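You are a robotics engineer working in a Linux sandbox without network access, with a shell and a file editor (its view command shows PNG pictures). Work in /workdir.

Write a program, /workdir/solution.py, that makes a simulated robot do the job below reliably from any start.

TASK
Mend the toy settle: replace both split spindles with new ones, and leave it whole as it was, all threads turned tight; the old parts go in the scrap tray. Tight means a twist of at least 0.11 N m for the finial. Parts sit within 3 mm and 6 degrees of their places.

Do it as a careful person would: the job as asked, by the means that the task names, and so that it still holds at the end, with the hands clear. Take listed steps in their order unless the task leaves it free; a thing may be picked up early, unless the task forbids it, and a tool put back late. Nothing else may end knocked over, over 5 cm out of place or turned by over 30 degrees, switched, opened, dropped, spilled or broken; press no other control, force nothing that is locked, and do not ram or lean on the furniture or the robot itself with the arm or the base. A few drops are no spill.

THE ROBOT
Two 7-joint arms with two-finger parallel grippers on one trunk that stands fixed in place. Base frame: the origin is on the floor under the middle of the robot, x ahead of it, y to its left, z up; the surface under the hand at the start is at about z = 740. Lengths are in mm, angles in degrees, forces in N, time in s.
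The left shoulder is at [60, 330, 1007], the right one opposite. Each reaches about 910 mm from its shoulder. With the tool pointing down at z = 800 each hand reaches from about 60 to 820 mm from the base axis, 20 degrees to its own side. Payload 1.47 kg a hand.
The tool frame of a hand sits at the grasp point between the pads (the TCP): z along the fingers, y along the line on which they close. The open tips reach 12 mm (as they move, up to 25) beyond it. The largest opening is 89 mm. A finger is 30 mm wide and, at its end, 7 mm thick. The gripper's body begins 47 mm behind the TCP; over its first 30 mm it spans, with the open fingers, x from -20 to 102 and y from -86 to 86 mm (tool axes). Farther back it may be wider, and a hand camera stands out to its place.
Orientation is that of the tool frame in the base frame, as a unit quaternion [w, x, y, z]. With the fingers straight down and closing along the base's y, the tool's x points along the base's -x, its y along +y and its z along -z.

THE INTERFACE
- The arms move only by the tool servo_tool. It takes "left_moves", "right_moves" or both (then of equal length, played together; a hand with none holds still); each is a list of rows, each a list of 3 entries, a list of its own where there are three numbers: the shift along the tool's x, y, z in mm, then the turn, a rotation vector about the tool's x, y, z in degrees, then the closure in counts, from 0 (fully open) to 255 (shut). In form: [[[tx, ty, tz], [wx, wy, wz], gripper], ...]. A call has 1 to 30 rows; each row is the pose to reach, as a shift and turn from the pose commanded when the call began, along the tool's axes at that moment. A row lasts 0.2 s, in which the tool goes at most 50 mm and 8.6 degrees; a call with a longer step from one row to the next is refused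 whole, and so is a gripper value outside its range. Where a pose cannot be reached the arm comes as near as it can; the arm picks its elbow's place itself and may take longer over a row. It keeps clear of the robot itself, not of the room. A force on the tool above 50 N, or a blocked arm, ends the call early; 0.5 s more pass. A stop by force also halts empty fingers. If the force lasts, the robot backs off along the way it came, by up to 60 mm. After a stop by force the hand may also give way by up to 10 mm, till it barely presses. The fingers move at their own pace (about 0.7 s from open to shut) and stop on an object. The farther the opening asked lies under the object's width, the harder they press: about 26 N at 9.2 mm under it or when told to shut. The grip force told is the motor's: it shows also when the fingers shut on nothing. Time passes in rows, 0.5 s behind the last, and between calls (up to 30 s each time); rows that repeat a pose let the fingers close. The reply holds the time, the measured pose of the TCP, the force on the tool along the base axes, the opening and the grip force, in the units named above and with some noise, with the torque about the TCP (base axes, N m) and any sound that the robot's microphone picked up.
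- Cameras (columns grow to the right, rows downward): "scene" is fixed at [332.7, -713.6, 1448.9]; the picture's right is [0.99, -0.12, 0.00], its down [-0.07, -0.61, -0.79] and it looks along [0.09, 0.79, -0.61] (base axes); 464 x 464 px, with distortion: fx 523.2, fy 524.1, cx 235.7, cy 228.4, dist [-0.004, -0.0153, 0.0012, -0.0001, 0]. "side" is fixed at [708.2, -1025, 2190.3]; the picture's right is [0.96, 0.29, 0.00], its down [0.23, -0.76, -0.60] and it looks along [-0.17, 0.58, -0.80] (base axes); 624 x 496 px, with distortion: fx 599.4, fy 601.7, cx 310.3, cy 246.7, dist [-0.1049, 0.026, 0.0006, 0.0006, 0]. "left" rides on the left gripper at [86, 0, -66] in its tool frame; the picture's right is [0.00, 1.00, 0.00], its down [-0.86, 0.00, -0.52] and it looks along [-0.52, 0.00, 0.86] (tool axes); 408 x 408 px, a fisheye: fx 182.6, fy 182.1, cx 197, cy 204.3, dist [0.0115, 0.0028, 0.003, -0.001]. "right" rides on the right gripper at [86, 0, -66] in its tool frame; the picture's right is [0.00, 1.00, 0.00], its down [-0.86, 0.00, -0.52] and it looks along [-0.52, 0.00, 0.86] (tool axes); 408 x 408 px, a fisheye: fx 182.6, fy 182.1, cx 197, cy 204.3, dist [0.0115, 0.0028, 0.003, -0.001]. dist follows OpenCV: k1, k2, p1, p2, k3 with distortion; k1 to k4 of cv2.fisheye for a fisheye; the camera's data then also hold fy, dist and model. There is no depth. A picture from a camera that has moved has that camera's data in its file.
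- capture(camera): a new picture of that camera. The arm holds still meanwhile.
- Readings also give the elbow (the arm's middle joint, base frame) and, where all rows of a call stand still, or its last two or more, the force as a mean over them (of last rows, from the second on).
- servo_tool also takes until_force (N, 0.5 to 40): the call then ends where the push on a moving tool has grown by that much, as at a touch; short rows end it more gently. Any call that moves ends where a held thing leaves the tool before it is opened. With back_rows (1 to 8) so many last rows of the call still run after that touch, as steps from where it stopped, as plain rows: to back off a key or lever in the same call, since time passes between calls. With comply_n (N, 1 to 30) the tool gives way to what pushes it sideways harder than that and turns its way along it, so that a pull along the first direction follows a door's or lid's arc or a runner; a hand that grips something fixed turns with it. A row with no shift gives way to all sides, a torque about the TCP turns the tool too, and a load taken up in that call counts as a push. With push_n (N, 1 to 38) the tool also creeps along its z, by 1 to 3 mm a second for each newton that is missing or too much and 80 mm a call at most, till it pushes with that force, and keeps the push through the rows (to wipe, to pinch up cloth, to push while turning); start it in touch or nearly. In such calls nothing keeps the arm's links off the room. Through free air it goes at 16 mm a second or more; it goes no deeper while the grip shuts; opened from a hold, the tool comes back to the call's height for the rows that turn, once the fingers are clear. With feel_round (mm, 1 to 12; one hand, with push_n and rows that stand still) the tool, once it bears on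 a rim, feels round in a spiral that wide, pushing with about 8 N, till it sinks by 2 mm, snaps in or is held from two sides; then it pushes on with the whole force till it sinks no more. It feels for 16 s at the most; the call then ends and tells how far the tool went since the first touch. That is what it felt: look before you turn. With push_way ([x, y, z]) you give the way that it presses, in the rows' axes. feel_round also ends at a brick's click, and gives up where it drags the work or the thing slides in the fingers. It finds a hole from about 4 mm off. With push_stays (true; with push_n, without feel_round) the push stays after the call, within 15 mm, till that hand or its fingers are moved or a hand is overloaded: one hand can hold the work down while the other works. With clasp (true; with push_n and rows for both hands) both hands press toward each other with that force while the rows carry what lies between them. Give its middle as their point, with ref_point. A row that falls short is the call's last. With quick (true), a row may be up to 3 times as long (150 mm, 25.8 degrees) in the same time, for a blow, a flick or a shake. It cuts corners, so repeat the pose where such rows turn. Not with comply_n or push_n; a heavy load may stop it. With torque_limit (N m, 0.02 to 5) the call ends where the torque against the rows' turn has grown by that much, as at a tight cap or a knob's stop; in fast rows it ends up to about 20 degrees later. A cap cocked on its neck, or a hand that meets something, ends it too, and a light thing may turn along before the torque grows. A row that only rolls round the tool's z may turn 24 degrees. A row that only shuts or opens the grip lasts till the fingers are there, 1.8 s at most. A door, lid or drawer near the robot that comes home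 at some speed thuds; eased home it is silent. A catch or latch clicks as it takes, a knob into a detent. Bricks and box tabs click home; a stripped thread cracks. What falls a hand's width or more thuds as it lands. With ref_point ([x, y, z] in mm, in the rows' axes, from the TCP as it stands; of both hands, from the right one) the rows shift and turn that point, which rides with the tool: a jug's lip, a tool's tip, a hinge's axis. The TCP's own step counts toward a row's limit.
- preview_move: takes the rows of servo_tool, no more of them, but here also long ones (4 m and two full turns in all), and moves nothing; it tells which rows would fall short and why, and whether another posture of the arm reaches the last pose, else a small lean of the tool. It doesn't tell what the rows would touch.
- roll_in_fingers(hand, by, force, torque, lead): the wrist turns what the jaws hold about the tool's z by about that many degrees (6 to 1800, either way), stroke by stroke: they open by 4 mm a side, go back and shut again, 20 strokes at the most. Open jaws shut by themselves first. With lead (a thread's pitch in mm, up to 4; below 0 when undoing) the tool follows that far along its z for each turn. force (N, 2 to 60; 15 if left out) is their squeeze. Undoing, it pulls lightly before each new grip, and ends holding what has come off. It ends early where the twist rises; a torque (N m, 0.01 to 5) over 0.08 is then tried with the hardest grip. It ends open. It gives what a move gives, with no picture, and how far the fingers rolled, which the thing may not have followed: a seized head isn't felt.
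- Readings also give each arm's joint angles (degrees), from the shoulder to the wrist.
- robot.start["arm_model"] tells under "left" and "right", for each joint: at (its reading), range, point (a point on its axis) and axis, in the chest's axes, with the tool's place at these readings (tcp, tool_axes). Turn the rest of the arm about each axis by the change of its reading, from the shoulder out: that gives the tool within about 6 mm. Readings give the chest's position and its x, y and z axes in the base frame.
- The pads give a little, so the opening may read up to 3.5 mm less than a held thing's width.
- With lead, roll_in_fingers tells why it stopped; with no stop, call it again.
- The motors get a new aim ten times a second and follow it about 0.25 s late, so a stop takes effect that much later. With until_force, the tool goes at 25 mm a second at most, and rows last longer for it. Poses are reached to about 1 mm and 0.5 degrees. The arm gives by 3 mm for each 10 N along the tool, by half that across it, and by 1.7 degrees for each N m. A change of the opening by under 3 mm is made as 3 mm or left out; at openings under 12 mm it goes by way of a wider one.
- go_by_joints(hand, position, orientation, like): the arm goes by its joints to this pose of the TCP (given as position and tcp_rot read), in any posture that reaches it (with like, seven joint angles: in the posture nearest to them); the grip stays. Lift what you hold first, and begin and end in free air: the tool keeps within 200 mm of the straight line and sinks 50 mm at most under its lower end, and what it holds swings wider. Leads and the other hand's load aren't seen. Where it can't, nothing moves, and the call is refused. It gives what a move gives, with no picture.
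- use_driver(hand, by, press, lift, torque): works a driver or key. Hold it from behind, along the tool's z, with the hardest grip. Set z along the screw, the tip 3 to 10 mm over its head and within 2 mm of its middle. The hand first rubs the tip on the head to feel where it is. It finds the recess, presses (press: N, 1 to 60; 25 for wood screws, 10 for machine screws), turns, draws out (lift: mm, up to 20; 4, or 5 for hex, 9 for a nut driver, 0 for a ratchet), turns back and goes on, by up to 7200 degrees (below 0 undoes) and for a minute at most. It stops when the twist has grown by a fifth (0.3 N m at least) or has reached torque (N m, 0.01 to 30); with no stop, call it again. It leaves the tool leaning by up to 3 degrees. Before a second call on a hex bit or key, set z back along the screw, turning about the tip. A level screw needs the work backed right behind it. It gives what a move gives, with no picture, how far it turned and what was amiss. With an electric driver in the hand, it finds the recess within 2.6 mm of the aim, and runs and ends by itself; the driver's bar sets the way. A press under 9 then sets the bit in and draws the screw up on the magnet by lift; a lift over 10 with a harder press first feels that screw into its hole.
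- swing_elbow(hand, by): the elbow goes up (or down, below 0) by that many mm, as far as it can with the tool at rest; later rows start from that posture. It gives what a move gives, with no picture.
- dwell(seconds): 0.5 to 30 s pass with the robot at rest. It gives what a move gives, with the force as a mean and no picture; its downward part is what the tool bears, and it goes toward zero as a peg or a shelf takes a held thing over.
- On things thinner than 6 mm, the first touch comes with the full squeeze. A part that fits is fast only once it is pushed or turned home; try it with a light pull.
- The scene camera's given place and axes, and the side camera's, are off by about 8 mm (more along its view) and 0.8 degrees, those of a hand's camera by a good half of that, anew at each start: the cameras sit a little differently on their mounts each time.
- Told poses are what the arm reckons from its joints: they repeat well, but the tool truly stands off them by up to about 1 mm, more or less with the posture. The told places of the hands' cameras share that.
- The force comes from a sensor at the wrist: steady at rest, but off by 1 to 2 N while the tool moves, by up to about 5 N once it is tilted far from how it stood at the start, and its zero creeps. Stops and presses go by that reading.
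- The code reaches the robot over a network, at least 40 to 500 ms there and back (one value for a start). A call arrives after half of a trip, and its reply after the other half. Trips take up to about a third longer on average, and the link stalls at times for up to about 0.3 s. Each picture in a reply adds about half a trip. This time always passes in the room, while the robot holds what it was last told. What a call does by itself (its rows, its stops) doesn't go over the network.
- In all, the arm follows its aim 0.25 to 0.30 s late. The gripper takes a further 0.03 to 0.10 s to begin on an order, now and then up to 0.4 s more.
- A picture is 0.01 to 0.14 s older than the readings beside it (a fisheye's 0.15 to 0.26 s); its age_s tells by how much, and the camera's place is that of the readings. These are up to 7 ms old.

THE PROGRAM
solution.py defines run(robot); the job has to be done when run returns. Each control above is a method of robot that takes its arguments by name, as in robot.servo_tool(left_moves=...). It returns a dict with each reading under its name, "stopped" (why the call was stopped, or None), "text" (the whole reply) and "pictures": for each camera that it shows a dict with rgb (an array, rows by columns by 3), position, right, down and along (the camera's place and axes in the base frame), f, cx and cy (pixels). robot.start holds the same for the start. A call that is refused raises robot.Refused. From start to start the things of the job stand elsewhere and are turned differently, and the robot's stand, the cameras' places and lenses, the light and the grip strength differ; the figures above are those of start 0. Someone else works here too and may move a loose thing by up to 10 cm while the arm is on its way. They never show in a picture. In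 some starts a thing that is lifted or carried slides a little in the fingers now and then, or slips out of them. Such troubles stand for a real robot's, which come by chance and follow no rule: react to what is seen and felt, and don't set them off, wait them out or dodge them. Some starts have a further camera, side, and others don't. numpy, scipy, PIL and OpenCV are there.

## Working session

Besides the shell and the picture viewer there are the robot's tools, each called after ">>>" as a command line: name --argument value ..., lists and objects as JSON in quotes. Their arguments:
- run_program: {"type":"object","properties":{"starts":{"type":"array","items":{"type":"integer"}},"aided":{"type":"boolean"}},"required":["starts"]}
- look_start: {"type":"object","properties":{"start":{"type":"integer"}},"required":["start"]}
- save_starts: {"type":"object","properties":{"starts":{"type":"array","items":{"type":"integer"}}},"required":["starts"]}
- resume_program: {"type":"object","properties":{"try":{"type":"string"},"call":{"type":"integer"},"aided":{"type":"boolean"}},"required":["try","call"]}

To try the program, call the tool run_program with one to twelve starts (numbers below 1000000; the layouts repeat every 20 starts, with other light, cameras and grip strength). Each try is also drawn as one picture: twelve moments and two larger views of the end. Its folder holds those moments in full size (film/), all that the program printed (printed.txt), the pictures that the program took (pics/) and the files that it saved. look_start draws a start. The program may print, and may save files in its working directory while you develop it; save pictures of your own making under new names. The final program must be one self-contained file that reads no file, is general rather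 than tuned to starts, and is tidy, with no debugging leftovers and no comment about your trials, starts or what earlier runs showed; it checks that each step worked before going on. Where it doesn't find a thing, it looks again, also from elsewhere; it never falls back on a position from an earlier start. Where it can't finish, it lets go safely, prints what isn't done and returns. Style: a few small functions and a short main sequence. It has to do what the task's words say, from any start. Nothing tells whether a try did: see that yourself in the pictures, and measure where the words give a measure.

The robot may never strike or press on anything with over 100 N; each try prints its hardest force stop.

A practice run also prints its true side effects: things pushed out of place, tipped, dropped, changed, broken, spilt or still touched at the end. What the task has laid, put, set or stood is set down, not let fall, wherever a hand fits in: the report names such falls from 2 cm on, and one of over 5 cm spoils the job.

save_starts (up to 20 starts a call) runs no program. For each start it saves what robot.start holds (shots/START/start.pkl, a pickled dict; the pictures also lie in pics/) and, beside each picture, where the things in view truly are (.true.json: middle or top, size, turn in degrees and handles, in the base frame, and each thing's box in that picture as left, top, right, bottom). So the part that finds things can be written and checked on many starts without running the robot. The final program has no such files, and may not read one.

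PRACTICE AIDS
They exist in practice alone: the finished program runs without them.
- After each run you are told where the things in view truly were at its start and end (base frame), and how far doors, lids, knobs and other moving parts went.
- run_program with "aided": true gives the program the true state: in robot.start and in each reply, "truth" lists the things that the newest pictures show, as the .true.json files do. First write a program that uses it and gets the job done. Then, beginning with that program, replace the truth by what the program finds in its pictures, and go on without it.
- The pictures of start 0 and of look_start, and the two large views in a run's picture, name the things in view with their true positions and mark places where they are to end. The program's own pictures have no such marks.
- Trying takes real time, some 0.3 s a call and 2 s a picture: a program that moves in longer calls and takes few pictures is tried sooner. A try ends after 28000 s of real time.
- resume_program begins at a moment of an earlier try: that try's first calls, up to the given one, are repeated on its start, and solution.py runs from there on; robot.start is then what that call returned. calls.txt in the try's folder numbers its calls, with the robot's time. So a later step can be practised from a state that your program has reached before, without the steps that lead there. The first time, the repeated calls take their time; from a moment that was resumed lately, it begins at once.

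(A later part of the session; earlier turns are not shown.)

>>> run_program --starts '[60,61,63,64,66,67,68,71,73,77,78,79]' --aided true

```text
start 60: the program ran to its end; ended at 1341 s after 777 calls; force stops 0; side effects: none; picture: runs/041_start60/film.png
truly, at the start (base frame, mm): toy settle seat middle [410.0, 40.0, 841.0], turned -90.0 degrees; cream spindle middle [446.0, 112.0, 867.0], turned -90.0 degrees; cream spindle middle [490.0, 295.0, 805.0], turned -90.0 degrees; cream spindle middle [446.0, 40.0, 867.0], turned -90.0 degrees; cream spindle middle [446.0, 4.0, 867.0], turned -90.0 degrees; cream spindle middle [490.0, 245.0, 805.0], turned -90.0 degrees; crest rail middle [446.0, 40.0, 928.0], turned -90.0 degrees; finial middle [446.0, 148.0, 950.0], turned -90.0 degrees; finial middle [446.0, -68.0, 950.0], turned -90.0 degrees; split spindle middle [446.0, 76.0, 867.0], turned -90.0 degrees; split spindle middle [446.0, -32.0, 867.0], turned -90.0 degrees; scrap top [517.0, -221.0, 745.0], turned -75.0 degrees; spindle block middle [490.0, 270.0, 753.0], turned -90.0 degrees; stubby wax brush middle [315.0, -300.0, 783.0], turned -90.0 degrees
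truly, at the end (base frame, mm): toy settle seat middle [412.0, 40.0, 841.0], turned -91.0 degrees; cream spindle middle [448.0, 112.0, 867.0], turned -90.0 degrees; cream spindle middle [447.0, -32.0, 867.0], turned 29.0 degrees; cream spindle middle [448.0, 40.0, 867.0], turned -91.0 degrees; cream spindle middle [447.0, 4.0, 867.0], turned -91.0 degrees; cream spindle middle [448.0, 76.0, 867.0], turned -91.0 degrees; crest rail middle [448.0, 40.0, 928.0], turned -91.0 degrees; finial middle [449.0, 148.0, 950.0], turned 18.0 degrees; finial middle [447.0, -68.0, 950.0], turned 23.0 degrees; split spindle middle [509.0, -207.0, 753.0], turned -76.0 degrees; split spindle middle [517.0, -236.0, 752.0], turned -75.0 degrees; scrap top [517.0, -221.0, 745.0], turned -75.0 degrees; stubby wax brush middle [315.0, -300.0, 783.0], turned -90.0 degrees; brown wax pot middle [355.0, -360.0, 766.0], turned -90.0 degrees; spindle block middle [489.0, 270.0, 753.0], turned -90.0 degrees; white wax pot middle [355.0, -440.0, 766.0], turned -90.0 degrees
inject spindle 172 {'over': 0}
   blind pull 3 [-4.8, -3.5] True
   (trouble t=300.8 call 182: the rail slipped out of the left hand in go.servo.check_load)
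Setback: the rail slipped out of the left hand.
   seen rail [-138.  -51.   20.] yaw -0 slope 0 up 1.00 [ 1.2  0.  -0. ]
   grip right True [-0. 30. 18.] lean [-0. -0.  0.] yaw -90 call 226
   (trouble t=391.1 call 234: the fingers did not close on the rail in retrieve.pick_up.grip)
Setback: the fingers did not close on the rail.
   seen rail [-183. -101.   20.] yaw -2 slope 0 up 1.00 [ 1.9  0.3 -0. ]
   grip right True [-0. 30. 18.] lean [-0.  0.  0.] yaw -90 call 276
   (trouble t=617.0 call 380: the new spindle slipped out of the left hand (injected) in hover.travel.go)
Setback: the new spindle slipped out of the left hand (injected).
   seen new spindle [135. 114.   7.] yaw 20 slope -0 up -0.00 [0.3 0.6 0.6]
   grip left False [  0. -20.  18.] lean [ 0.  0. -0.] yaw 90 call 424
   seen new spindle [-153.   90.   15.] yaw -2 slope 1 up 0.02 [ 2.7  2.2 -8. ]
   grip right True [ 0. 20. 18.] lean [ 0.  0. -0.] yaw -90 call 479
   blind pull 5 [-4.3, -4.3] True
The settle is mended.
t 1341.3 calls 777 real 1626

start 61: the program ran to its end; ended at 1719 s after 1109 calls; force stops 0; side effects: none; picture: runs/041_start61/film.png
truly, at the start (base frame, mm): toy settle seat middle [410.0, 40.0, 841.0], turned -90.0 degrees; cream spindle middle [446.0, 112.0, 867.0], turned -90.0 degrees; cream spindle middle [511.0, 286.0, 805.0], turned -84.0 degrees; cream spindle middle [446.0, 40.0, 867.0], turned -90.0 degrees; cream spindle middle [446.0, 4.0, 867.0], turned -90.0 degrees; cream spindle middle [516.0, 236.0, 805.0], turned -84.0 degrees; crest rail middle [446.0, 40.0, 928.0], turned -90.0 degrees; finial middle [446.0, 148.0, 950.0], turned -90.0 degrees; finial middle [446.0, -68.0, 950.0], turned -90.0 degrees; split spindle middle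 [446.0, 76.0, 867.0], turned -90.0 degrees; split spindle middle [446.0, -32.0, 867.0], turned -90.0 degrees; scrap top [517.0, -249.0, 745.0], turned -101.0 degrees; stubby wax brush middle [315.0, -300.0, 783.0], turned -90.0 degrees; spindle block middle [513.0, 261.0, 753.0], turned -84.0 degrees; scrap tray middle [517.0, -249.0, 755.0], turned -101.0 degrees; brown wax pot middle [355.0, -360.0, 766.0], turned -90.0 degrees
truly, at the end (base frame, mm): toy settle seat middle [410.0, 41.0, 841.0], turned -90.0 degrees; cream spindle middle [445.0, 113.0, 867.0], turned -90.0 degrees; cream spindle middle [259.0, 108.0, 758.0], turned -17.0 degrees; cream spindle middle [445.0, 41.0, 867.0], turned -90.0 degrees; cream spindle middle [446.0, 5.0, 867.0], turned -90.0 degrees; cream spindle middle [516.0, 236.0, 805.0], turned -84.0 degrees; crest rail middle [265.0, -59.0, 760.0], turned -90.0 degrees; finial middle [376.0, 133.0, 844.0], turned 112.0 degrees; finial middle [378.0, -51.0, 844.0], turned 129.0 degrees; split spindle middle [518.0, -233.0, 753.0], turned -101.0 degrees; split spindle middle [511.0, -265.0, 753.0], turned -101.0 degrees; scrap top [517.0, -249.0, 745.0], turned -101.0 degrees; stubby wax brush middle [315.0, -300.0, 783.0], turned -90.0 degrees; brown wax pot middle [355.0, -360.0, 766.0], turned -90.0 degrees; white wax pot middle [355.0, -440.0, 766.0], turned -90.0 degrees; spindle block middle [513.0, 261.0, 753.0], turned -84.0 degrees
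inject railon 76 {'over': 1}
   blind pull 3 [-4.6, -4.0] True
   (trouble t=474.5 call 282: the new spindle slipped out of the left hand in go.servo.check_load)
Setback: the new spindle slipped out of the left hand.
   seen new spindle [ 124. -102.    7.] yaw 4 slope -0 up -0.00 [ 0.1 -0.6  0.6]
   grip right True [  0. -20.  18.] lean [-0.  0.  0.] yaw 90 call 325
   (trouble t=595.3 call 342: hand-over stopped (injected) in pass_over.take_over.half)
Setback: hand-over stopped (injected).
   (trouble t=732.2 call 430: the new spindle is not to be found in attempt.retrieve.search)
Setback: the new spindle is not to be found.
   (trouble t=839.2 call 505: the new spindle is not to be found in attempt.retrieve.search)
Setback: the new spindle is not to be found.
   (trouble t=948.3 call 580: the new spindle is not to be found in attempt.retrieve.search)
Setback: the new spindle is not to be found.
   (trouble t=1057.8 call 655: the new spindle is not to be found in attempt.retrieve.search)
Setback: the new spindle is not to be found.
   (trouble t=1166.9 call 730: the new spindle is not to be found in attempt.retrieve.search)
Setback: the new spindle is not to be found.
   (trouble t=1274.9 call 805: the new spindle is not to be found in attempt.retrieve.search)
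Setback: the new spindle is not to be found.
   (trouble t=1382.3 call 880: the new spindle is not to be found in attempt.retrieve.search)
Setback: the new spindle is not to be found.
   (trouble t=1492.1 call 955: the new spindle is not to be found in attempt.retrieve.search)
Setback: the new spindle is not to be found.
   (trouble t=1601.3 call 1030: the new spindle is not to be found in attempt.retrieve.search)
Setback: the new spindle is not to be found.
   (trouble t=1711.0 call 1105: the new spindle is not to be found in attempt.retrieve.search)
Setback: the new spindle is not to be found.
Stopped: the new spindle is not to be found. Not done: fitting the new spindles, putting the rail and the finials back, tightening the finials.
t 1719.1 calls 1109 real 2020

start 63: the program ran to its end; ended at 1738 s after 1112 calls; force stops 0; side effects: none; picture: runs/041_start63/film.png
truly, at the start (base frame, mm): toy settle seat middle [410.0, 40.0, 841.0], turned -90.0 degrees; cream spindle middle [446.0, 112.0, 867.0], turned -90.0 degrees; cream spindle middle [523.0, 281.0, 805.0], turned -84.0 degrees; cream spindle middle [446.0, 40.0, 867.0], turned -90.0 degrees; cream spindle middle [446.0, 4.0, 867.0], turned -90.0 degrees; cream spindle middle [528.0, 232.0, 805.0], turned -84.0 degrees; crest rail middle [446.0, 40.0, 928.0], turned -90.0 degrees; finial middle [446.0, 148.0, 950.0], turned -90.0 degrees; finial middle [446.0, -68.0, 950.0], turned -90.0 degrees; split spindle middle [446.0, 76.0, 867.0], turned -90.0 degrees; split spindle middle [446.0, -32.0, 867.0], turned -90.0 degrees; scrap top [575.0, -246.0, 745.0], turned -70.0 degrees; stubby wax brush middle [315.0, -300.0, 783.0], turned -90.0 degrees; brown wax pot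 middle [355.0, -360.0, 766.0], turned -90.0 degrees
truly, at the end (base frame, mm): toy settle seat middle [409.0, 39.0, 841.0], turned -89.0 degrees; cream spindle middle [444.0, 111.0, 867.0], turned -89.0 degrees; cream spindle middle [527.0, 413.0, 748.0], turned 180.0 degrees; cream spindle middle [445.0, 40.0, 867.0], turned -89.0 degrees; cream spindle middle [445.0, 4.0, 867.0], turned -89.0 degrees; cream spindle middle [528.0, 232.0, 805.0], turned -84.0 degrees; crest rail middle [266.0, -64.0, 760.0], turned -89.0 degrees; finial middle [376.0, 130.0, 844.0], turned 113.0 degrees; finial middle [377.0, -53.0, 844.0], turned 133.0 degrees; split spindle middle [566.0, -234.0, 753.0], turned -71.0 degrees; split spindle middle [576.0, -262.0, 753.0], turned -70.0 degrees; scrap top [575.0, -246.0, 745.0], turned -70.0 degrees; stubby wax brush middle [315.0, -300.0, 783.0], turned -90.0 degrees; brown wax pot middle [355.0, -360.0, 766.0], turned -90.0 degrees; white wax pot middle [355.0, -440.0, 766.0], turned -90.0 degrees; spindle block middle [525.0, 256.0, 753.0], turned -84.0 degrees
inject spindle 149 {'over': 1}
   blind pull 3 [-5.0, -4.8] True
   (trouble t=480.9 call 280: the new spindle slipped out of the left hand (injected) in hover.travel.go)
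Setback: the new spindle slipped out of the left hand (injected).
   (trouble t=595.4 call 358: the new spindle is not to be found in attempt.retrieve.search)
Setback: the new spindle is not to be found.
   (trouble t=710.7 call 433: the new spindle is not to be found in attempt.retrieve.search)
Setback: the new spindle is not to be found.
   (trouble t=825.4 call 508: the new spindle is not to be found in attempt.retrieve.search)
Setback: the new spindle is not to be found.
   (trouble t=938.5 call 583: the new spindle is not to be found in attempt.retrieve.search)
Setback: the new spindle is not to be found.
   (trouble t=1051.9 call 658: the new spindle is not to be found in attempt.retrieve.search)
Setback: the new spindle is not to be found.
   (trouble t=1165.6 call 733: the new spindle is not to be found in attempt.retrieve.search)
Setback: the new spindle is not to be found.
   (trouble t=1278.2 call 808: the new spindle is not to be found in attempt.retrieve.search)
Setback: the new spindle is not to be found.
   (trouble t=1389.7 call 883: the new spindle is not to be found in attempt.retrieve.search)
Setback: the new spindle is not to be found.
   (trouble t=1502.7 call 958: the new spindle is not to be found in attempt.retrieve.search)
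Setback: the new spindle is not to be found.
   (trouble t=1617.0 call 1033: the new spindle is not to be found in attempt.retrieve.search)
Setback: the new spindle is not to be found.
   (trouble t=1729.5 call 1108: the new spindle is not to be found in attempt.retrieve.search)
Setback: the new spindle is not to be found.
Stopped: the new spindle is not to be found. Not done: fitting the new spindles, putting the rail and the finials back, tightening the finials.
t 1738.1 calls 1112 real 1981

start 64: the program ran to its end; ended at 1872 s after 1111 calls; force stops 0; side effects: none; picture: runs/041_start64/film.png
truly, at the start (base frame, mm): toy settle seat middle [460.0, 40.0, 841.0], turned -90.0 degrees; cream spindle middle [496.0, 112.0, 867.0], turned -90.0 degrees; cream spindle middle [560.0, 299.0, 805.0], turned -81.0 degrees; cream spindle middle [496.0, 40.0, 867.0], turned -90.0 degrees; cream spindle middle [496.0, 4.0, 867.0], turned -90.0 degrees; cream spindle middle [568.0, 250.0, 805.0], turned -81.0 degrees; crest rail middle [496.0, 40.0, 928.0], turned -90.0 degrees; finial middle [496.0, 148.0, 950.0], turned -90.0 degrees; finial middle [496.0, -68.0, 950.0], turned -90.0 degrees; split spindle middle [496.0, 76.0, 867.0], turned -90.0 degrees; split spindle middle [496.0, -32.0, 867.0], turned -90.0 degrees; scrap top [614.0, -244.0, 745.0], turned -97.0 degrees; stubby wax brush middle [365.0, -300.0, 783.0], turned -90.0 degrees; brown wax pot middle [405.0, -360.0, 766.0], turned -90.0 degrees
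truly, at the end (base frame, mm): toy settle seat middle [461.0, 40.0, 841.0], turned -90.0 degrees; cream spindle middle [496.0, 112.0, 867.0], turned -90.0 degrees; cream spindle middle [310.0, 109.0, 758.0], turned -46.0 degrees; cream spindle middle [496.0, 40.0, 867.0], turned -90.0 degrees; cream spindle middle [497.0, 5.0, 867.0], turned -90.0 degrees; cream spindle middle [568.0, 250.0, 805.0], turned -81.0 degrees; crest rail middle [315.0, -58.0, 760.0], turned -90.0 degrees; finial middle [429.0, 132.0, 844.0], turned 109.0 degrees; finial middle [428.0, -52.0, 844.0], turned 128.0 degrees; split spindle middle [614.0, -224.0, 753.0], turned -96.0 degrees; split spindle middle [609.0, -257.0, 752.0], turned -96.0 degrees; scrap top [614.0, -244.0, 745.0], turned -97.0 degrees; stubby wax brush middle [365.0, -300.0, 783.0], turned -90.0 degrees; brown wax pot middle [405.0, -360.0, 766.0], turned -90.0 degrees; white wax pot middle [405.0, -440.0, 766.0], turned -90.0 degrees; spindle block middle [564.0, 274.0, 753.0], turned -81.0 degrees
inject spindle 268 {'over': 1}
   blind pull 3 [-4.8, -5.2] True
   (trouble t=512.8 call 283: the new spindle slipped out of the left hand (injected) in g.fit_spindle.go)
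Setback: the new spindle slipped out of the left hand (injected).
   seen new spindle [124.   9.   7.] yaw 3 slope 0 up 0.00 [-0.1  0.7  0.6]
   grip right True [  0. -20.  18.] lean [ 0.  0. -0.] yaw 90 call 327
   (trouble t=644.1 call 344: hand-over stopped (injected) in pass_over.take_over.half)
Setback: hand-over stopped (injected).
   (trouble t=795.4 call 432: the new spindle is not to be found in attempt.retrieve.search)
Setback: the new spindle is not to be found.
   (trouble t=912.9 call 507: the new spindle is not to be found in attempt.retrieve.search)
Setback: the new spindle is not to be found.
   (trouble t=1026.5 call 582: the new spindle is not to be found in attempt.retrieve.search)
Setback: the new spindle is not to be found.
   (trouble t=1142.6 call 657: the new spindle is not to be found in attempt.retrieve.search)
Setback: the new spindle is not to be found.
   (trouble t=1262.7 call 732: the new spindle is not to be found in attempt.retrieve.search)
Setback: the new spindle is not to be found.
   (trouble t=1379.6 call 807: the new spindle is not to be found in attempt.retrieve.search)
Setback: the new spindle is not to be found.
   (trouble t=1501.3 call 882: the new spindle is not to be found in attempt.retrieve.search)
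Setback: the new spindle is not to be found.
   (trouble t=1623.5 call 957: the new spindle is not to be found in attempt.retrieve.search)
Setback: the new spindle is not to be found.
   (trouble t=1742.5 call 1032: the new spindle is not to be found in attempt.retrieve.search)
Setback: the new spindle is not to be found.
   (trouble t=1862.8 call 1107: the new spindle is not to be found in attempt.retrieve.search)
Setback: the new spindle is not to be found.
Stopped: the new spindle is not to be found. Not done: fitting the new spindles, putting the rail and the finials back, tightening the finials.
t 1871.9 calls 1111 real 2089

start 66: the program ran to its end; ended at 983 s after 554 calls; force stops 0; side effects: none; picture: runs/041_start66/film.png
truly, at the start (base frame, mm): toy settle seat middle [410.0, 90.0, 841.0], turned -90.0 degrees; cream spindle middle [446.0, 162.0, 867.0], turned -90.0 degrees; cream spindle middle [497.0, 344.0, 805.0], turned -88.0 degrees; cream spindle middle [446.0, 90.0, 867.0], turned -90.0 degrees; cream spindle middle [446.0, 54.0, 867.0], turned -90.0 degrees; cream spindle middle [498.0, 294.0, 805.0], turned -88.0 degrees; crest rail middle [446.0, 90.0, 928.0], turned -90.0 degrees; finial middle [446.0, 198.0, 950.0], turned -90.0 degrees; finial middle [446.0, -18.0, 950.0], turned -90.0 degrees; split spindle middle [446.0, 126.0, 867.0], turned -90.0 degrees; split spindle middle [446.0, 18.0, 867.0], turned -90.0 degrees; scrap top [532.0, -156.0, 745.0], turned -77.0 degrees; stubby wax brush middle [315.0, -250.0, 783.0], turned -90.0 degrees
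truly, at the end (base frame, mm): toy settle seat middle [412.0, 90.0, 841.0], turned -91.0 degrees; cream spindle middle [449.0, 161.0, 867.0], turned -91.0 degrees; cream spindle middle [446.0, 17.0, 867.0], turned -92.0 degrees; cream spindle middle [447.0, 90.0, 867.0], turned -91.0 degrees; cream spindle middle [447.0, 54.0, 867.0], turned -91.0 degrees; cream spindle middle [448.0, 125.0, 867.0], turned -92.0 degrees; crest rail middle [447.0, 90.0, 928.0], turned -91.0 degrees; finial middle [450.0, 198.0, 950.0], turned 23.0 degrees; finial middle [445.0, -18.0, 950.0], turned 20.0 degrees; split spindle middle [524.0, -141.0, 753.0], turned -77.0 degrees; split spindle middle [529.0, -171.0, 753.0], turned -77.0 degrees; scrap top [532.0, -156.0, 745.0], turned -77.0 degrees; stubby wax brush middle [315.0, -250.0, 783.0], turned -90.0 degrees; brown wax pot middle [355.0, -310.0, 766.0], turned -90.0 degrees; spindle block middle [498.0, 319.0, 753.0], turned -88.0 degrees; white wax pot middle [355.0, -390.0, 766.0], turned -90.0 degrees
inject railoff 254 {'over': 0}
   blind pull 3 [-4.0, -3.9] True
   (trouble t=320.5 call 183: the rail slipped out of the left hand (injected) in g.take_off_rail.go)
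Setback: the rail slipped out of the left hand (injected).
   seen rail [-136.  -49.   20.] yaw -0 slope 0 up 1.00 [ 0.6 -0.3 -0. ]
   grip right True [-0. 30. 18.] lean [-0.  0.  0.] yaw -90 call 227
   blind pull 5 [-4.8, -5.2] True
The settle is mended.
t 983.4 calls 554 real 1111

start 67: the program ran to its end; ended at 1218 s after 706 calls; force stops 0; side effects: none; picture: runs/041_start67/film.png
truly, at the start (base frame, mm): toy settle seat middle [460.0, 40.0, 841.0], turned -90.0 degrees; cream spindle middle [496.0, 112.0, 867.0], turned -90.0 degrees; cream spindle middle [540.0, 295.0, 805.0], turned -90.0 degrees; cream spindle middle [496.0, 40.0, 867.0], turned -90.0 degrees; cream spindle middle [496.0, 4.0, 867.0], turned -90.0 degrees; cream spindle middle [540.0, 245.0, 805.0], turned -90.0 degrees; crest rail middle [496.0, 40.0, 928.0], turned -90.0 degrees; finial middle [496.0, 148.0, 950.0], turned -90.0 degrees; finial middle [496.0, -68.0, 950.0], turned -90.0 degrees; split spindle middle [496.0, 76.0, 867.0], turned -90.0 degrees; split spindle middle [496.0, -32.0, 867.0], turned -90.0 degrees; scrap top [558.0, -253.0, 745.0], turned -97.0 degrees; stubby wax brush middle [365.0, -300.0, 783.0], turned -90.0 degrees
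truly, at the end (base frame, mm): toy settle seat middle [461.0, 40.0, 841.0], turned -90.0 degrees; cream spindle middle [498.0, 112.0, 867.0], turned -90.0 degrees; cream spindle middle [497.0, -32.0, 867.0], turned 0.0 degrees; cream spindle middle [497.0, 40.0, 867.0], turned -90.0 degrees; cream spindle middle [497.0, 4.0, 867.0], turned -90.0 degrees; cream spindle middle [498.0, 75.0, 867.0], turned -91.0 degrees; crest rail middle [497.0, 39.0, 928.0], turned -90.0 degrees; finial middle [498.0, 148.0, 950.0], turned 25.0 degrees; finial middle [497.0, -68.0, 950.0], turned 24.0 degrees; split spindle middle [557.0, -235.0, 753.0], turned -96.0 degrees; split spindle middle [553.0, -268.0, 752.0], turned -96.0 degrees; scrap top [558.0, -253.0, 745.0], turned -97.0 degrees; stubby wax brush middle [365.0, -300.0, 783.0], turned -90.0 degrees; brown wax pot middle [405.0, -360.0, 766.0], turned -90.0 degrees; spindle block middle [540.0, 270.0, 753.0], turned -90.0 degrees; white wax pot middle [405.0, -440.0, 766.0], turned -90.0 degrees
inject railon 52 {'over': 0}
   blind pull 3 [-5.1, -4.9] True
   (trouble t=442.8 call 281: the new spindle slipped out of the left hand in go.servo.check_load)
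Setback: the new spindle slipped out of the left hand.
   seen new spindle [119.  51.   7.] yaw 1 slope -0 up -0.00 [ 0.  -0.4  0.6]
   grip right False [ 6. 16. 25.] lean [40. 10. -0.] yaw -94 call 325
   seen new spindle [-146.   90.    7.] yaw -0 slope -0 up -0.00 [0.  0.9 0.6]
   grip right True [ 0. 20. 18.] lean [ 0. -0.  0.] yaw -90 call 380
   (trouble t=807.0 call 483: the rail slipped out of the left hand (injected) in g.put_on_rail.go)
Setback: the rail slipped out of the left hand (injected).
   seen rail [-142.  -75.   20.] yaw -0 slope -0 up 1.00 [ 0.1 -0.1 -0. ]
   grip right True [ 0. 30. 18.] lean [-0. -0.  0.] yaw -90 call 527
   blind pull 5 [-4.2, -3.9] True
The settle is mended.
t 1217.9 calls 706 real 1344

start 68: the program ran to its end; ended at 1129 s after 655 calls; force stops 0; side effects: none; picture: runs/041_start68/film.png
truly, at the start (base frame, mm): toy settle seat middle [510.0, 40.0, 841.0], turned -90.0 degrees; cream spindle middle [546.0, 112.0, 867.0], turned -90.0 degrees; cream spindle middle [590.0, 295.0, 805.0], turned -90.0 degrees; cream spindle middle [546.0, 40.0, 867.0], turned -90.0 degrees; cream spindle middle [546.0, 4.0, 867.0], turned -90.0 degrees; cream spindle middle [590.0, 245.0, 805.0], turned -90.0 degrees; crest rail middle [546.0, 40.0, 928.0], turned -90.0 degrees; finial middle [546.0, 148.0, 950.0], turned -90.0 degrees; finial middle [546.0, -68.0, 950.0], turned -90.0 degrees; split spindle middle [546.0, 76.0, 867.0], turned -90.0 degrees; split spindle middle [546.0, -32.0, 867.0], turned -90.0 degrees; scrap top [675.0, -228.0, 745.0], turned -103.0 degrees; stubby wax brush middle [415.0, -300.0, 783.0], turned -90.0 degrees
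truly, at the end (base frame, mm): toy settle seat middle [512.0, 40.0, 841.0], turned -90.0 degrees; cream spindle middle [548.0, 111.0, 867.0], turned -90.0 degrees; cream spindle middle [548.0, -32.0, 867.0], turned -90.0 degrees; cream spindle middle [548.0, 40.0, 867.0], turned -90.0 degrees; cream spindle middle [547.0, 4.0, 867.0], turned -90.0 degrees; cream spindle middle [548.0, 76.0, 867.0], turned -90.0 degrees; crest rail middle [548.0, 39.0, 928.0], turned -90.0 degrees; finial middle [548.0, 147.0, 950.0], turned 19.0 degrees; finial middle [547.0, -69.0, 950.0], turned 21.0 degrees; split spindle middle [676.0, -213.0, 753.0], turned -102.0 degrees; split spindle middle [669.0, -243.0, 753.0], turned -102.0 degrees; scrap top [675.0, -228.0, 745.0], turned -103.0 degrees; stubby wax brush middle [415.0, -300.0, 783.0], turned -90.0 degrees; brown wax pot middle [455.0, -360.0, 766.0], turned -90.0 degrees; spindle block middle [590.0, 270.0, 753.0], turned -90.0 degrees; white wax pot middle [455.0, -440.0, 766.0], turned -90.0 degrees
inject railon 160 {'over': 0}
   blind pull 3 [-4.9, -4.9] True
   (trouble t=305.0 call 182: the rail slipped out of the left hand in go.servo.check_load)
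Setback: the rail slipped out of the left hand.
   seen rail [-121.  -43.   20.] yaw -0 slope -0 up 1.00 [-0.7  0.4 -0. ]
   grip right False [-5. 30. 23.] lean [  0. -12.   0.] yaw -90 call 225
   (trouble t=678.5 call 414: the rail slipped out of the left hand (injected) in g.put_on_rail.go)
Setback: the rail slipped out of the left hand (injected).
   seen rail [-80. -26.  20.] yaw -1 slope -0 up 1.00 [-0.5  0.7 -0. ]
   grip right False [  -0. -122.   18.] lean [-0. -0.  0.] yaw -90 call 458
   blind pull 5 [-0.2, -0.3, -0.4, -0.1] False
   (trouble t=882.2 call 536: the finial does not take the thread in put_together.attempt.put_on_finial)
Setback: the finial does not take the thread.
The settle is mended.
t 1129.4 calls 655 real 1225

start 71: the program ran to its end; ended at 1739 s after 1164 calls; force stops 0; side effects: none; picture: runs/041_start71/film.png
truly, at the start (base frame, mm): toy settle seat middle [410.0, 140.0, 841.0], turned -90.0 degrees; cream spindle middle [446.0, 212.0, 867.0], turned -90.0 degrees; cream spindle middle [502.0, 401.0, 805.0], turned -96.0 degrees; cream spindle middle [446.0, 140.0, 867.0], turned -90.0 degrees; cream spindle middle [446.0, 104.0, 867.0], turned -90.0 degrees; cream spindle middle [497.0, 351.0, 805.0], turned -96.0 degrees; crest rail middle [446.0, 140.0, 928.0], turned -90.0 degrees; finial middle [446.0, 248.0, 950.0], turned -90.0 degrees; finial middle [446.0, 32.0, 950.0], turned -90.0 degrees; split spindle middle [446.0, 176.0, 867.0], turned -90.0 degrees; split spindle middle [446.0, 68.0, 867.0], turned -90.0 degrees; scrap top [565.0, -113.0, 745.0], turned -89.0 degrees; spindle block middle [500.0, 376.0, 753.0], turned -96.0 degrees
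truly, at the end (base frame, mm): toy settle seat middle [411.0, 141.0, 841.0], turned -90.0 degrees; cream spindle middle [447.0, 213.0, 867.0], turned -90.0 degrees; cream spindle middle [261.0, 207.0, 758.0], turned 5.0 degrees; cream spindle middle [447.0, 141.0, 867.0], turned -90.0 degrees; cream spindle middle [447.0, 105.0, 867.0], turned -90.0 degrees; cream spindle middle [497.0, 351.0, 805.0], turned -96.0 degrees; crest rail middle [266.0, 40.0, 760.0], turned -90.0 degrees; finial middle [379.0, 233.0, 844.0], turned 101.0 degrees; finial middle [380.0, 49.0, 844.0], turned 123.0 degrees; split spindle middle [562.0, -100.0, 753.0], turned -91.0 degrees; split spindle middle [561.0, -132.0, 753.0], turned -91.0 degrees; scrap top [565.0, -113.0, 745.0], turned -89.0 degrees; stubby wax brush middle [315.0, -200.0, 783.0], turned -90.0 degrees; brown wax pot middle [355.0, -260.0, 766.0], turned -90.0 degrees; spindle block middle [499.0, 376.0, 753.0], turned -96.0 degrees; white wax pot middle [355.0, -340.0, 766.0], turned -90.0 degrees
inject spindle 122 {'over': 1}
   blind pull 3 [-5.0, -4.3] True
   (trouble t=446.0 call 278: the new spindle slipped out of the left hand (injected) in hover.travel.go)
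Setback: the new spindle slipped out of the left hand (injected).
   seen new spindle [201. 199.   7.] yaw 15 slope 0 up 0.00 [-1.3 -1.2 -0.4]
   grip left False [ 0. 20. 18.] lean [ 0. -0.  0.] yaw -90 call 322
   seen new spindle [-150.   92.    7.] yaw 1 slope -0 up -0.00 [-0.9 -0.5 -0.4]
   grip right True [-0. 20. 18.] lean [ 0.  0. -0.] yaw -90 call 377
   (trouble t=671.6 call 396: hand-over stopped (injected) in pass_over.take_over.half)
Setback: hand-over stopped (injected).
   (trouble t=805.7 call 484: the new spindle is not to be found in attempt.retrieve.search)
Setback: the new spindle is not to be found.
   (trouble t=907.2 call 559: the new spindle is not to be found in attempt.retrieve.search)
Setback: the new spindle is not to be found.
   (trouble t=1011.6 call 635: the new spindle is not to be found in attempt.retrieve.search)
Setback: the new spindle is not to be found.
   (trouble t=1115.0 call 710: the new spindle is not to be found in attempt.retrieve.search)
Setback: the new spindle is not to be found.
   (trouble t=1215.6 call 785: the new spindle is not to be found in attempt.retrieve.search)
Setback: the new spindle is not to be found.
   (trouble t=1318.5 call 860: the new spindle is not to be found in attempt.retrieve.search)
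Setback: the new spindle is not to be found.
   (trouble t=1421.1 call 935: the new spindle is not to be found in attempt.retrieve.search)
Setback: the new spindle is not to be found.
   (trouble t=1525.4 call 1010: the new spindle is not to be found in attempt.retrieve.search)
Setback: the new spindle is not to be found.
   (trouble t=1627.1 call 1085: the new spindle is not to be found in attempt.retrieve.search)
Setback: the new spindle is not to be found.
   (trouble t=1730.0 call 1160: the new spindle is not to be found in attempt.retrieve.search)
Setback: the new spindle is not to be found.
Stopped: the new spindle is not to be found. Not done: fitting the new spindles, putting the rail and the finials back, tightening the finials.
t 1738.7 calls 1164 real 2043

start 73: the program ran to its end; ended at 1799 s after 1046 calls; force stops 0; side effects: none; picture: runs/041_start73/film.png
truly, at the start (base frame, mm): toy settle seat middle [410.0, 140.0, 841.0], turned -90.0 degrees; cream spindle middle [446.0, 212.0, 867.0], turned -90.0 degrees; cream spindle middle [530.0, 383.0, 805.0], turned -85.0 degrees; cream spindle middle [446.0, 140.0, 867.0], turned -90.0 degrees; cream spindle middle [446.0, 104.0, 867.0], turned -90.0 degrees; cream spindle middle [535.0, 334.0, 805.0], turned -85.0 degrees; crest rail middle [446.0, 140.0, 928.0], turned -90.0 degrees; finial middle [446.0, 248.0, 950.0], turned -90.0 degrees; finial middle [446.0, 32.0, 950.0], turned -90.0 degrees; split spindle middle [446.0, 176.0, 867.0], turned -90.0 degrees; split spindle middle [446.0, 68.0, 867.0], turned -90.0 degrees; scrap top [563.0, -140.0, 745.0], turned -101.0 degrees; stubby wax brush middle [315.0, -200.0, 783.0], turned -90.0 degrees; brown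 wax pot middle [355.0, -260.0, 766.0], turned -90.0 degrees
truly, at the end (base frame, mm): toy settle seat middle [396.0, 152.0, 841.0], turned -96.0 degrees; cream spindle middle [440.0, 220.0, 867.0], turned -95.0 degrees; cream spindle middle [424.0, 76.0, 867.0], turned 54.0 degrees; cream spindle middle [431.0, 148.0, 867.0], turned -96.0 degrees; cream spindle middle [428.0, 112.0, 867.0], turned -102.0 degrees; cream spindle middle [436.0, 184.0, 867.0], turned -96.0 degrees; crest rail middle [431.0, 148.0, 928.0], turned -96.0 degrees; finial middle [444.0, 255.0, 950.0], turned 21.0 degrees; finial middle [419.0, 41.0, 950.0], turned 22.0 degrees; split spindle middle [561.0, -124.0, 753.0], turned -102.0 degrees; split spindle middle [554.0, -159.0, 753.0], turned -102.0 degrees; scrap top [563.0, -140.0, 745.0], turned -101.0 degrees; stubby wax brush middle [315.0, -200.0, 783.0], turned -90.0 degrees; brown wax pot middle [355.0, -260.0, 766.0], turned -90.0 degrees; white wax pot middle [355.0, -340.0, 766.0], turned -90.0 degrees; spindle block middle [532.0, 359.0, 753.0], turned -85.0 degrees
e right hand was stopped: stopped in row 30 (right hand): the arm was blocked (forearm on something outside); the commanded pose is now the measured one.
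   seen new spindle [124.  61.   7.] yaw 2 slope 0 up 0.00 [-0.7  1.   0.6]
   grip right False [ 0. 16. 22.] lean [40. -0.  0.] yaw -90 call 516
   (trouble t=843.4 call 520: the right hand was stopped: stopped in row 30 (right hand): the arm was blocked (forearm on something outside); the commanded pose is now the measured one in retrieve.pick_up.ease)
Setback: the right hand was stopped: stopped in row 30 (right hand): the arm was blocked (forearm on something outside); the commanded pose is now the measured one.
   seen new spindle [124.  61.   7.] yaw 2 slope 0 up 0.00 [-0.5  0.8  0.6]
   grip right False [ 0. 16. 22.] lean [40. -0.  0.] yaw -90 call 564
   (trouble t=920.9 call 568: the right hand was stopped: stopped in row 30 (right hand): the arm was blocked (forearm on something outside); the commanded pose is now the measured one in retrieve.pick_up.ease)
Setback: the right hand was stopped: stopped in row 30 (right hand): the arm was blocked (forearm on something outside); the commanded pose is now the measured one.
   seen new spindle [124.  60.   7.] yaw 2 slope 0 up 0.00 [-0.5  0.7  0.6]
   grip right False [ 0. 16. 22.] lean [40. -0.  0.] yaw -90 call 612
   (trouble t=1000.5 call 616: the right hand was stopped: stopped in row 30 (right hand): the arm was blocked (forearm on something outside); the commanded pose is now the measured one in retrieve.pick_up.ease)
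Setback: the right hand was stopped: stopped in row 30 (right hand): the arm was blocked (forearm on something outside); the commanded pose is now the measured one.
   seen new spindle [124.  60.   7.] yaw 2 slope 0 up 0.00 [-0.5  1.   0.6]
   grip right False [ 0. 16. 22.] lean [40. -0.  0.] yaw -90 call 660
   seen new spindle [-149.   66.    7.] yaw 0 slope 0 up 0.00 [-0.8 -0.4 -0.4]
   grip right True [-0. 20. 18.] lean [ 0. -0.  0.] yaw -90 call 717
   (trouble t=1359.4 call 811: the rail has been moved in attempt.put_on_rail.take_rail)
Setback: the rail has been moved.
   seen rail [-118. -123.   20.] yaw -0 slope 0 up 1.00 [ 0.6 -1.3 -0. ]
   grip right False [-5. 30. 23.] lean [  0. -12.   0.] yaw -90 call 854
   (trouble t=1502.2 call 897: the rail does not go down in put_together.attempt.put_on_rail)
Setback: the rail does not go down.
   blind pull 5 [-4.7, -4.6] True
The settle is mended.
t 1799.0 calls 1046 real 2245

start 77: the program ran to its end; ended at 1471 s after 802 calls; force stops 0; side effects: none; picture: runs/041_start77/film.png
truly, at the start (base frame, mm): toy settle seat middle [460.0, 140.0, 841.0], turned -90.0 degrees; cream spindle middle [496.0, 212.0, 867.0], turned -90.0 degrees; cream spindle middle [540.0, 395.0, 805.0], turned -90.0 degrees; cream spindle middle [496.0, 140.0, 867.0], turned -90.0 degrees; cream spindle middle [496.0, 104.0, 867.0], turned -90.0 degrees; cream spindle middle [540.0, 345.0, 805.0], turned -90.0 degrees; crest rail middle [496.0, 140.0, 928.0], turned -90.0 degrees; finial middle [496.0, 248.0, 950.0], turned -90.0 degrees; finial middle [496.0, 32.0, 950.0], turned -90.0 degrees; split spindle middle [496.0, 176.0, 867.0], turned -90.0 degrees; split spindle middle [496.0, 68.0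, 867.0], turned -90.0 degrees; scrap top [606.0, -134.0, 745.0], turned -55.0 degrees; stubby wax brush middle [365.0, -200.0, 783.0], turned -90.0 degrees
truly, at the end (base frame, mm): toy settle seat middle [459.0, 140.0, 841.0], turned -90.0 degrees; cream spindle middle [496.0, 212.0, 867.0], turned -90.0 degrees; cream spindle middle [495.0, 68.0, 867.0], turned -91.0 degrees; cream spindle middle [496.0, 140.0, 867.0], turned -92.0 degrees; cream spindle middle [495.0, 104.0, 867.0], turned -91.0 degrees; cream spindle middle [496.0, 176.0, 867.0], turned -78.0 degrees; crest rail middle [495.0, 140.0, 928.0], turned -90.0 degrees; finial middle [496.0, 248.0, 950.0], turned 26.0 degrees; finial middle [495.0, 32.0, 950.0], turned 21.0 degrees; split spindle middle [594.0, -123.0, 753.0], turned 125.0 degrees; split spindle middle [611.0, -146.0, 752.0], turned -54.0 degrees; scrap top [606.0, -134.0, 745.0], turned -55.0 degrees; stubby wax brush middle [365.0, -200.0, 783.0], turned -90.0 degrees; brown wax pot middle [405.0, -260.0, 766.0], turned -90.0 degrees; spindle block middle [539.0, 370.0, 753.0], turned -91.0 degrees; white wax pot middle [405.0, -340.0, 766.0], turned -90.0 degrees
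inject railon 99 {'over': 0}
   blind pull 3 [-4.7, -4.2] True
   (trouble t=410.0 call 239: the split spindle slipped out of the right hand in go.servo.check_load)
Setback: the split spindle slipped out of the right hand.
   seen split spindle [93. 77.  7.] yaw -6 slope 0 up 0.00 [0.3 0.3 0.6]
   grip left False [ 0. 40. 22.] lean [-40.   0.   0.] yaw 90 call 283
   seen split spindle [-145.   94.    7.] yaw -1 slope -0 up -0.00 [ 0.3 -0.6  0.6]
   grip right True [ 0.  0. 18.] lean [-0.  0.  0.] yaw 90 call 338
   (trouble t=614.7 call 346: the fingers did not close on the split spindle in retrieve.pick_up.grip)
Setback: the fingers did not close on the split spindle.
   seen split spindle [-142.  171.    7.] yaw -1 slope 0 up 0.00 [-0.1 -1.   0.6]
   grip left False [ 0.  0. 18.] lean [-0.  0.  0.] yaw 90 call 389
   seen split spindle [-149.   91.    7.] yaw -0 slope -0 up -0.00 [-0.3 -0.8 -0.4]
   grip right True [ 0.  0. 18.] lean [ 0. -0.  0.] yaw 90 call 444
   (trouble t=1033.9 call 577: the rail slipped out of the left hand (injected) in g.put_on_rail.go)
Setback: the rail slipped out of the left hand (injected).
   seen rail [-133.  -47.   20.] yaw 0 slope 0 up 1.00 [ 1.  -0.6 -0. ]
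   grip right True [ 0. 30. 18.] lean [-0.  0.  0.] yaw -90 call 621
   blind pull 5 [-4.7, -3.6] True
The settle is mended.
t 1470.6 calls 802 real 1784

start 78: the program ran to its end; ended at 1013 s after 580 calls; force stops 0; side effects: none; picture: runs/041_start78/film.png
truly, at the start (base frame, mm): toy settle seat middle [410.0, 90.0, 841.0], turned -90.0 degrees; cream spindle middle [446.0, 162.0, 867.0], turned -90.0 degrees; cream spindle middle [513.0, 346.0, 805.0], turned -91.0 degrees; cream spindle middle [446.0, 90.0, 867.0], turned -90.0 degrees; cream spindle middle [446.0, 54.0, 867.0], turned -90.0 degrees; cream spindle middle [512.0, 296.0, 805.0], turned -91.0 degrees; crest rail middle [446.0, 90.0, 928.0], turned -90.0 degrees; finial middle [446.0, 198.0, 950.0], turned -90.0 degrees; finial middle [446.0, -18.0, 950.0], turned -90.0 degrees; split spindle middle [446.0, 126.0, 867.0], turned -90.0 degrees; split spindle middle [446.0, 18.0, 867.0], turned -90.0 degrees; scrap top [498.0, -167.0, 745.0], turned -94.0 degrees; spindle block middle [513.0, 321.0, 753.0], turned -91.0 degrees
truly, at the end (base frame, mm): toy settle seat middle [412.0, 87.0, 841.0], turned -91.0 degrees; cream spindle middle [448.0, 159.0, 867.0], turned -91.0 degrees; cream spindle middle [447.0, 14.0, 867.0], turned 22.0 degrees; cream spindle middle [447.0, 87.0, 867.0], turned -91.0 degrees; cream spindle middle [447.0, 51.0, 867.0], turned -91.0 degrees; cream spindle middle [448.0, 123.0, 867.0], turned -91.0 degrees; crest rail middle [447.0, 87.0, 928.0], turned -91.0 degrees; finial middle [449.0, 195.0, 950.0], turned 19.0 degrees; finial middle [446.0, -21.0, 950.0], turned 19.0 degrees; split spindle middle [493.0, -151.0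, 753.0], turned -94.0 degrees; split spindle middle [492.0, -185.0, 753.0], turned -95.0 degrees; scrap top [498.0, -167.0, 745.0], turned -94.0 degrees; stubby wax brush middle [315.0, -250.0, 783.0], turned -90.0 degrees; brown wax pot middle [355.0, -310.0, 766.0], turned -90.0 degrees; white wax pot middle [355.0, -390.0, 766.0], turned -90.0 degrees; spindle block middle [513.0, 321.0, 753.0], turned -91.0 degrees
inject spindle 289 {'over': 0}
   blind pull 3 [-4.9, -4.7] True
   (trouble t=455.1 call 282: the new spindle slipped out of the left hand (injected) in g.fit_spindle.go)
Setback: the new spindle slipped out of the left hand (injected).
   seen new spindle [134.   6.   7.] yaw 10 slope -0 up -0.00 [-0.4  1.   0.6]
   grip right True [ -0. -20.  18.] lean [-0.  0.  0.] yaw 90 call 326
   blind pull 5 [-4.7, -4.6] True
The settle is mended.
t 1013.4 calls 580 real 1149

start 79: the program ran to its end; ended at 1240 s after 701 calls; force stops 0; side effects: none; picture: runs/041_start79/film.png
truly, at the start (base frame, mm): toy settle seat middle [410.0, 40.0, 841.0], turned -90.0 degrees; cream spindle middle [446.0, 112.0, 867.0], turned -90.0 degrees; cream spindle middle [515.0, 293.0, 805.0], turned -83.0 degrees; cream spindle middle [446.0, 40.0, 867.0], turned -90.0 degrees; cream spindle middle [446.0, 4.0, 867.0], turned -90.0 degrees; cream spindle middle [522.0, 243.0, 805.0], turned -83.0 degrees; crest rail middle [446.0, 40.0, 928.0], turned -90.0 degrees; finial middle [446.0, 148.0, 950.0], turned -90.0 degrees; finial middle [446.0, -68.0, 950.0], turned -90.0 degrees; split spindle middle [446.0, 76.0, 867.0], turned -90.0 degrees; split spindle middle [446.0, -32.0, 867.0], turned -90.0 degrees; scrap top [495.0, -228.0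, 745.0], turned -84.0 degrees; stubby wax brush middle [315.0, -300.0, 783.0], turned -90.0 degrees; scrap tray middle [495.0, -228.0, 755.0], turned -84.0 degrees
truly, at the end (base frame, mm): toy settle seat middle [412.0, 39.0, 841.0], turned -91.0 degrees; cream spindle middle [450.0, 110.0, 867.0], turned -91.0 degrees; cream spindle middle [447.0, -33.0, 867.0], turned -90.0 degrees; cream spindle middle [448.0, 39.0, 867.0], turned -91.0 degrees; cream spindle middle [447.0, 3.0, 867.0], turned -91.0 degrees; cream spindle middle [449.0, 75.0, 867.0], turned -91.0 degrees; crest rail middle [448.0, 38.0, 928.0], turned -91.0 degrees; finial middle [451.0, 147.0, 950.0], turned 23.0 degrees; finial middle [446.0, -69.0, 950.0], turned 20.0 degrees; split spindle middle [491.0, -212.0, 753.0], turned -84.0 degrees; split spindle middle [493.0, -245.0, 753.0], turned -84.0 degrees; scrap top [495.0, -228.0, 745.0], turned -84.0 degrees; stubby wax brush middle [315.0, -300.0, 783.0], turned -90.0 degrees; brown wax pot middle [355.0, -360.0, 766.0], turned -90.0 degrees; white wax pot middle [355.0, -440.0, 766.0], turned -90.0 degrees; spindle block middle [519.0, 268.0, 753.0], turned -83.0 degrees
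inject railoff 102 {'over': 1}
   blind pull 3 [-4.6, -4.2] True
   (trouble t=301.5 call 183: the rail slipped out of the left hand (injected) in g.take_off_rail.go)
Setback: the rail slipped out of the left hand (injected).
   seen rail [-115.   -8.   12.] yaw 0 slope -0 up 0.00 [-0.7  0.5 -0. ]
   grip right False [-5. 30. 25.] lean [ -0. -12.   0.] yaw -90 call 227
   seen rail [-145. -100.   12.] yaw -0 slope -0 up -0.00 [-0.3  1.  -0. ]
   grip right True [ 0. 30. 18.] lean [ 0.  0. -0.] yaw -90 call 282
   (trouble t=519.8 call 299: hand-over stopped (injected) in pass_over.take_over.half)
Setback: hand-over stopped (injected).
   seen rail [-149.   61.   12.] yaw -0 slope -0 up -0.00 [-0.6  1.1 -0. ]
   grip right True [ 0. 30. 18.] lean [ 0. -0.  0.] yaw -90 call 353
   blind pull 5 [-4.5, -4.9] True
The settle is mended.
t 1239.9 calls 701 real 1546
```

```bash
cd /workdir/dev && cat motion.py vision.py task.py > ../solution.py; cd ../runs/041_start73 && grep -v "^Setback" printed.txt | cut -c1-210 | head -16; grep -n "blocked" log.txt | head -3 | cut -c1-330; grep -n "T toy\|; toy" log.txt | cut -c1-150 | awk -F'toy se' '{print substr($1,1,6) $2}' | tail -22 | tr '\n' '|'; ls film
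```

```text
inject spindle 189 {'over': 0}
   blind pull 3 [-5.5, -4.3] True
   (trouble t=450.9 call 283: the new spindle slipped out of the left hand (injected) in g.fit_spindle.go)
   seen new spindle [123.  62.   7.] yaw 2 slope 0 up 0.00 [-0.5  0.9  0.6]
   grip right False [ 0. 16. 22.] lean [40. -0.  0.] yaw -90 call 328
   (trouble t=534.6 call 332: the right hand was stopped: stopped in row 30 (right hand): the arm was blocked (forearm on something outside); the commanded pose is now the measured one in retrieve.pick_up.ease)
   seen new spindle [123.  62.   7.] yaw 2 slope 0 up 0.00 [-0.4  1.   0.6]
   grip right False [-0. 16. 22.] lean [40. -0.  0.] yaw -90 call 375
   (trouble t=614.3 call 379: the right hand was stopped: stopped in row 30 (right hand): the arm was blocked (forearm on something outside); the commanded pose is now the measured one in retrieve.pick_up.ease)
   seen new spindle [123.  61.   7.] yaw 2 slope 0 up 0.00 [-0.4  1.3  0.6]
   grip right False [-0. 16. 22.] lean [40. -0.  0.] yaw -90 call 422
   (trouble t=691.7 call 426: the right hand was stopped: stopped in row 30 (right hand): the arm was blocked (forearm on something outside); the commanded pose is now the measured one in retrieve.pick_up.ease)
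   seen new spindle [123.  61.   7.] yaw 1 slope 0 up 0.00 [-0.6  1.   0.6]
   grip right False [ 0. 16. 22.] lean [40. -0.  0.] yaw -90 call 469
   (trouble t=766.0 call 473: the right hand was stopped: stopped in row 30 (right hand): the arm was blocked (forearm on something outside); the commanded pose is now the measured one in retrieve.pick_up.ease)
   seen new spindle [124.  61.   7.] yaw 2 slope 0 up 0.00 [-0.7  1.   0.6]
555:332 servo {'until_force': 5} t=534.6 rt=666 r [545.3, 218.5, 821.1] q[-0.242, 0.651, 0.672, 0.257] F[-1.4, -0.6, -2.0] T[0.3, -0.17, -0.14] w26.5/0.2 el[255.0, -173.1, 1168.0] J[36.8, 47.2, 9.7, 83.8, 50.6, 29.3, -91.0] the right forearm leant on something, up to 57 N | hardest press of base, trunk or arm so far: 57 N | stop
557:!!! TROUBLE the right hand was stopped: stopped in row 30 (right hand): the arm was blocked (forearm on something outside); the commanded pose is now the measured one in retrieve.pick_up.ease
614:379 servo {'until_force': 5} t=614.3 rt=733 r [547.3, 216.5, 822.0] q[-0.239, 0.654, 0.671, 0.255] F[-1.4, -0.7, -1.2] T[0.19, -0.15, -0.13] w26.5/0.0 el[254.1, -172.1, 1168.9] J[37.3, 47.1, 8.7, 83.7, 50.5, 29.6, -90.3] the right forearm leant on something, up to 58 N | hardest press of base, trunk or arm so far: 57 N | sto
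1416:  [396, 152, 841] -96 0|1464: |1466: |1468: |1470:  [396, 147, 845] -96 2|1472: |1474: |1476: |1478: |1480: |1484: |1487: |1490: |1542: |1546: |1550: |1552: |1554: |1563: |1566: |1569: |1571: |00_0s.png
01_47s.png
02_97s.png
03_160s.png
04_252s.png
05_392s.png
06_637s.png
07_783s.png
08_971s.png
09_1202s.png
10_1483s.png
11_1799s.png
```

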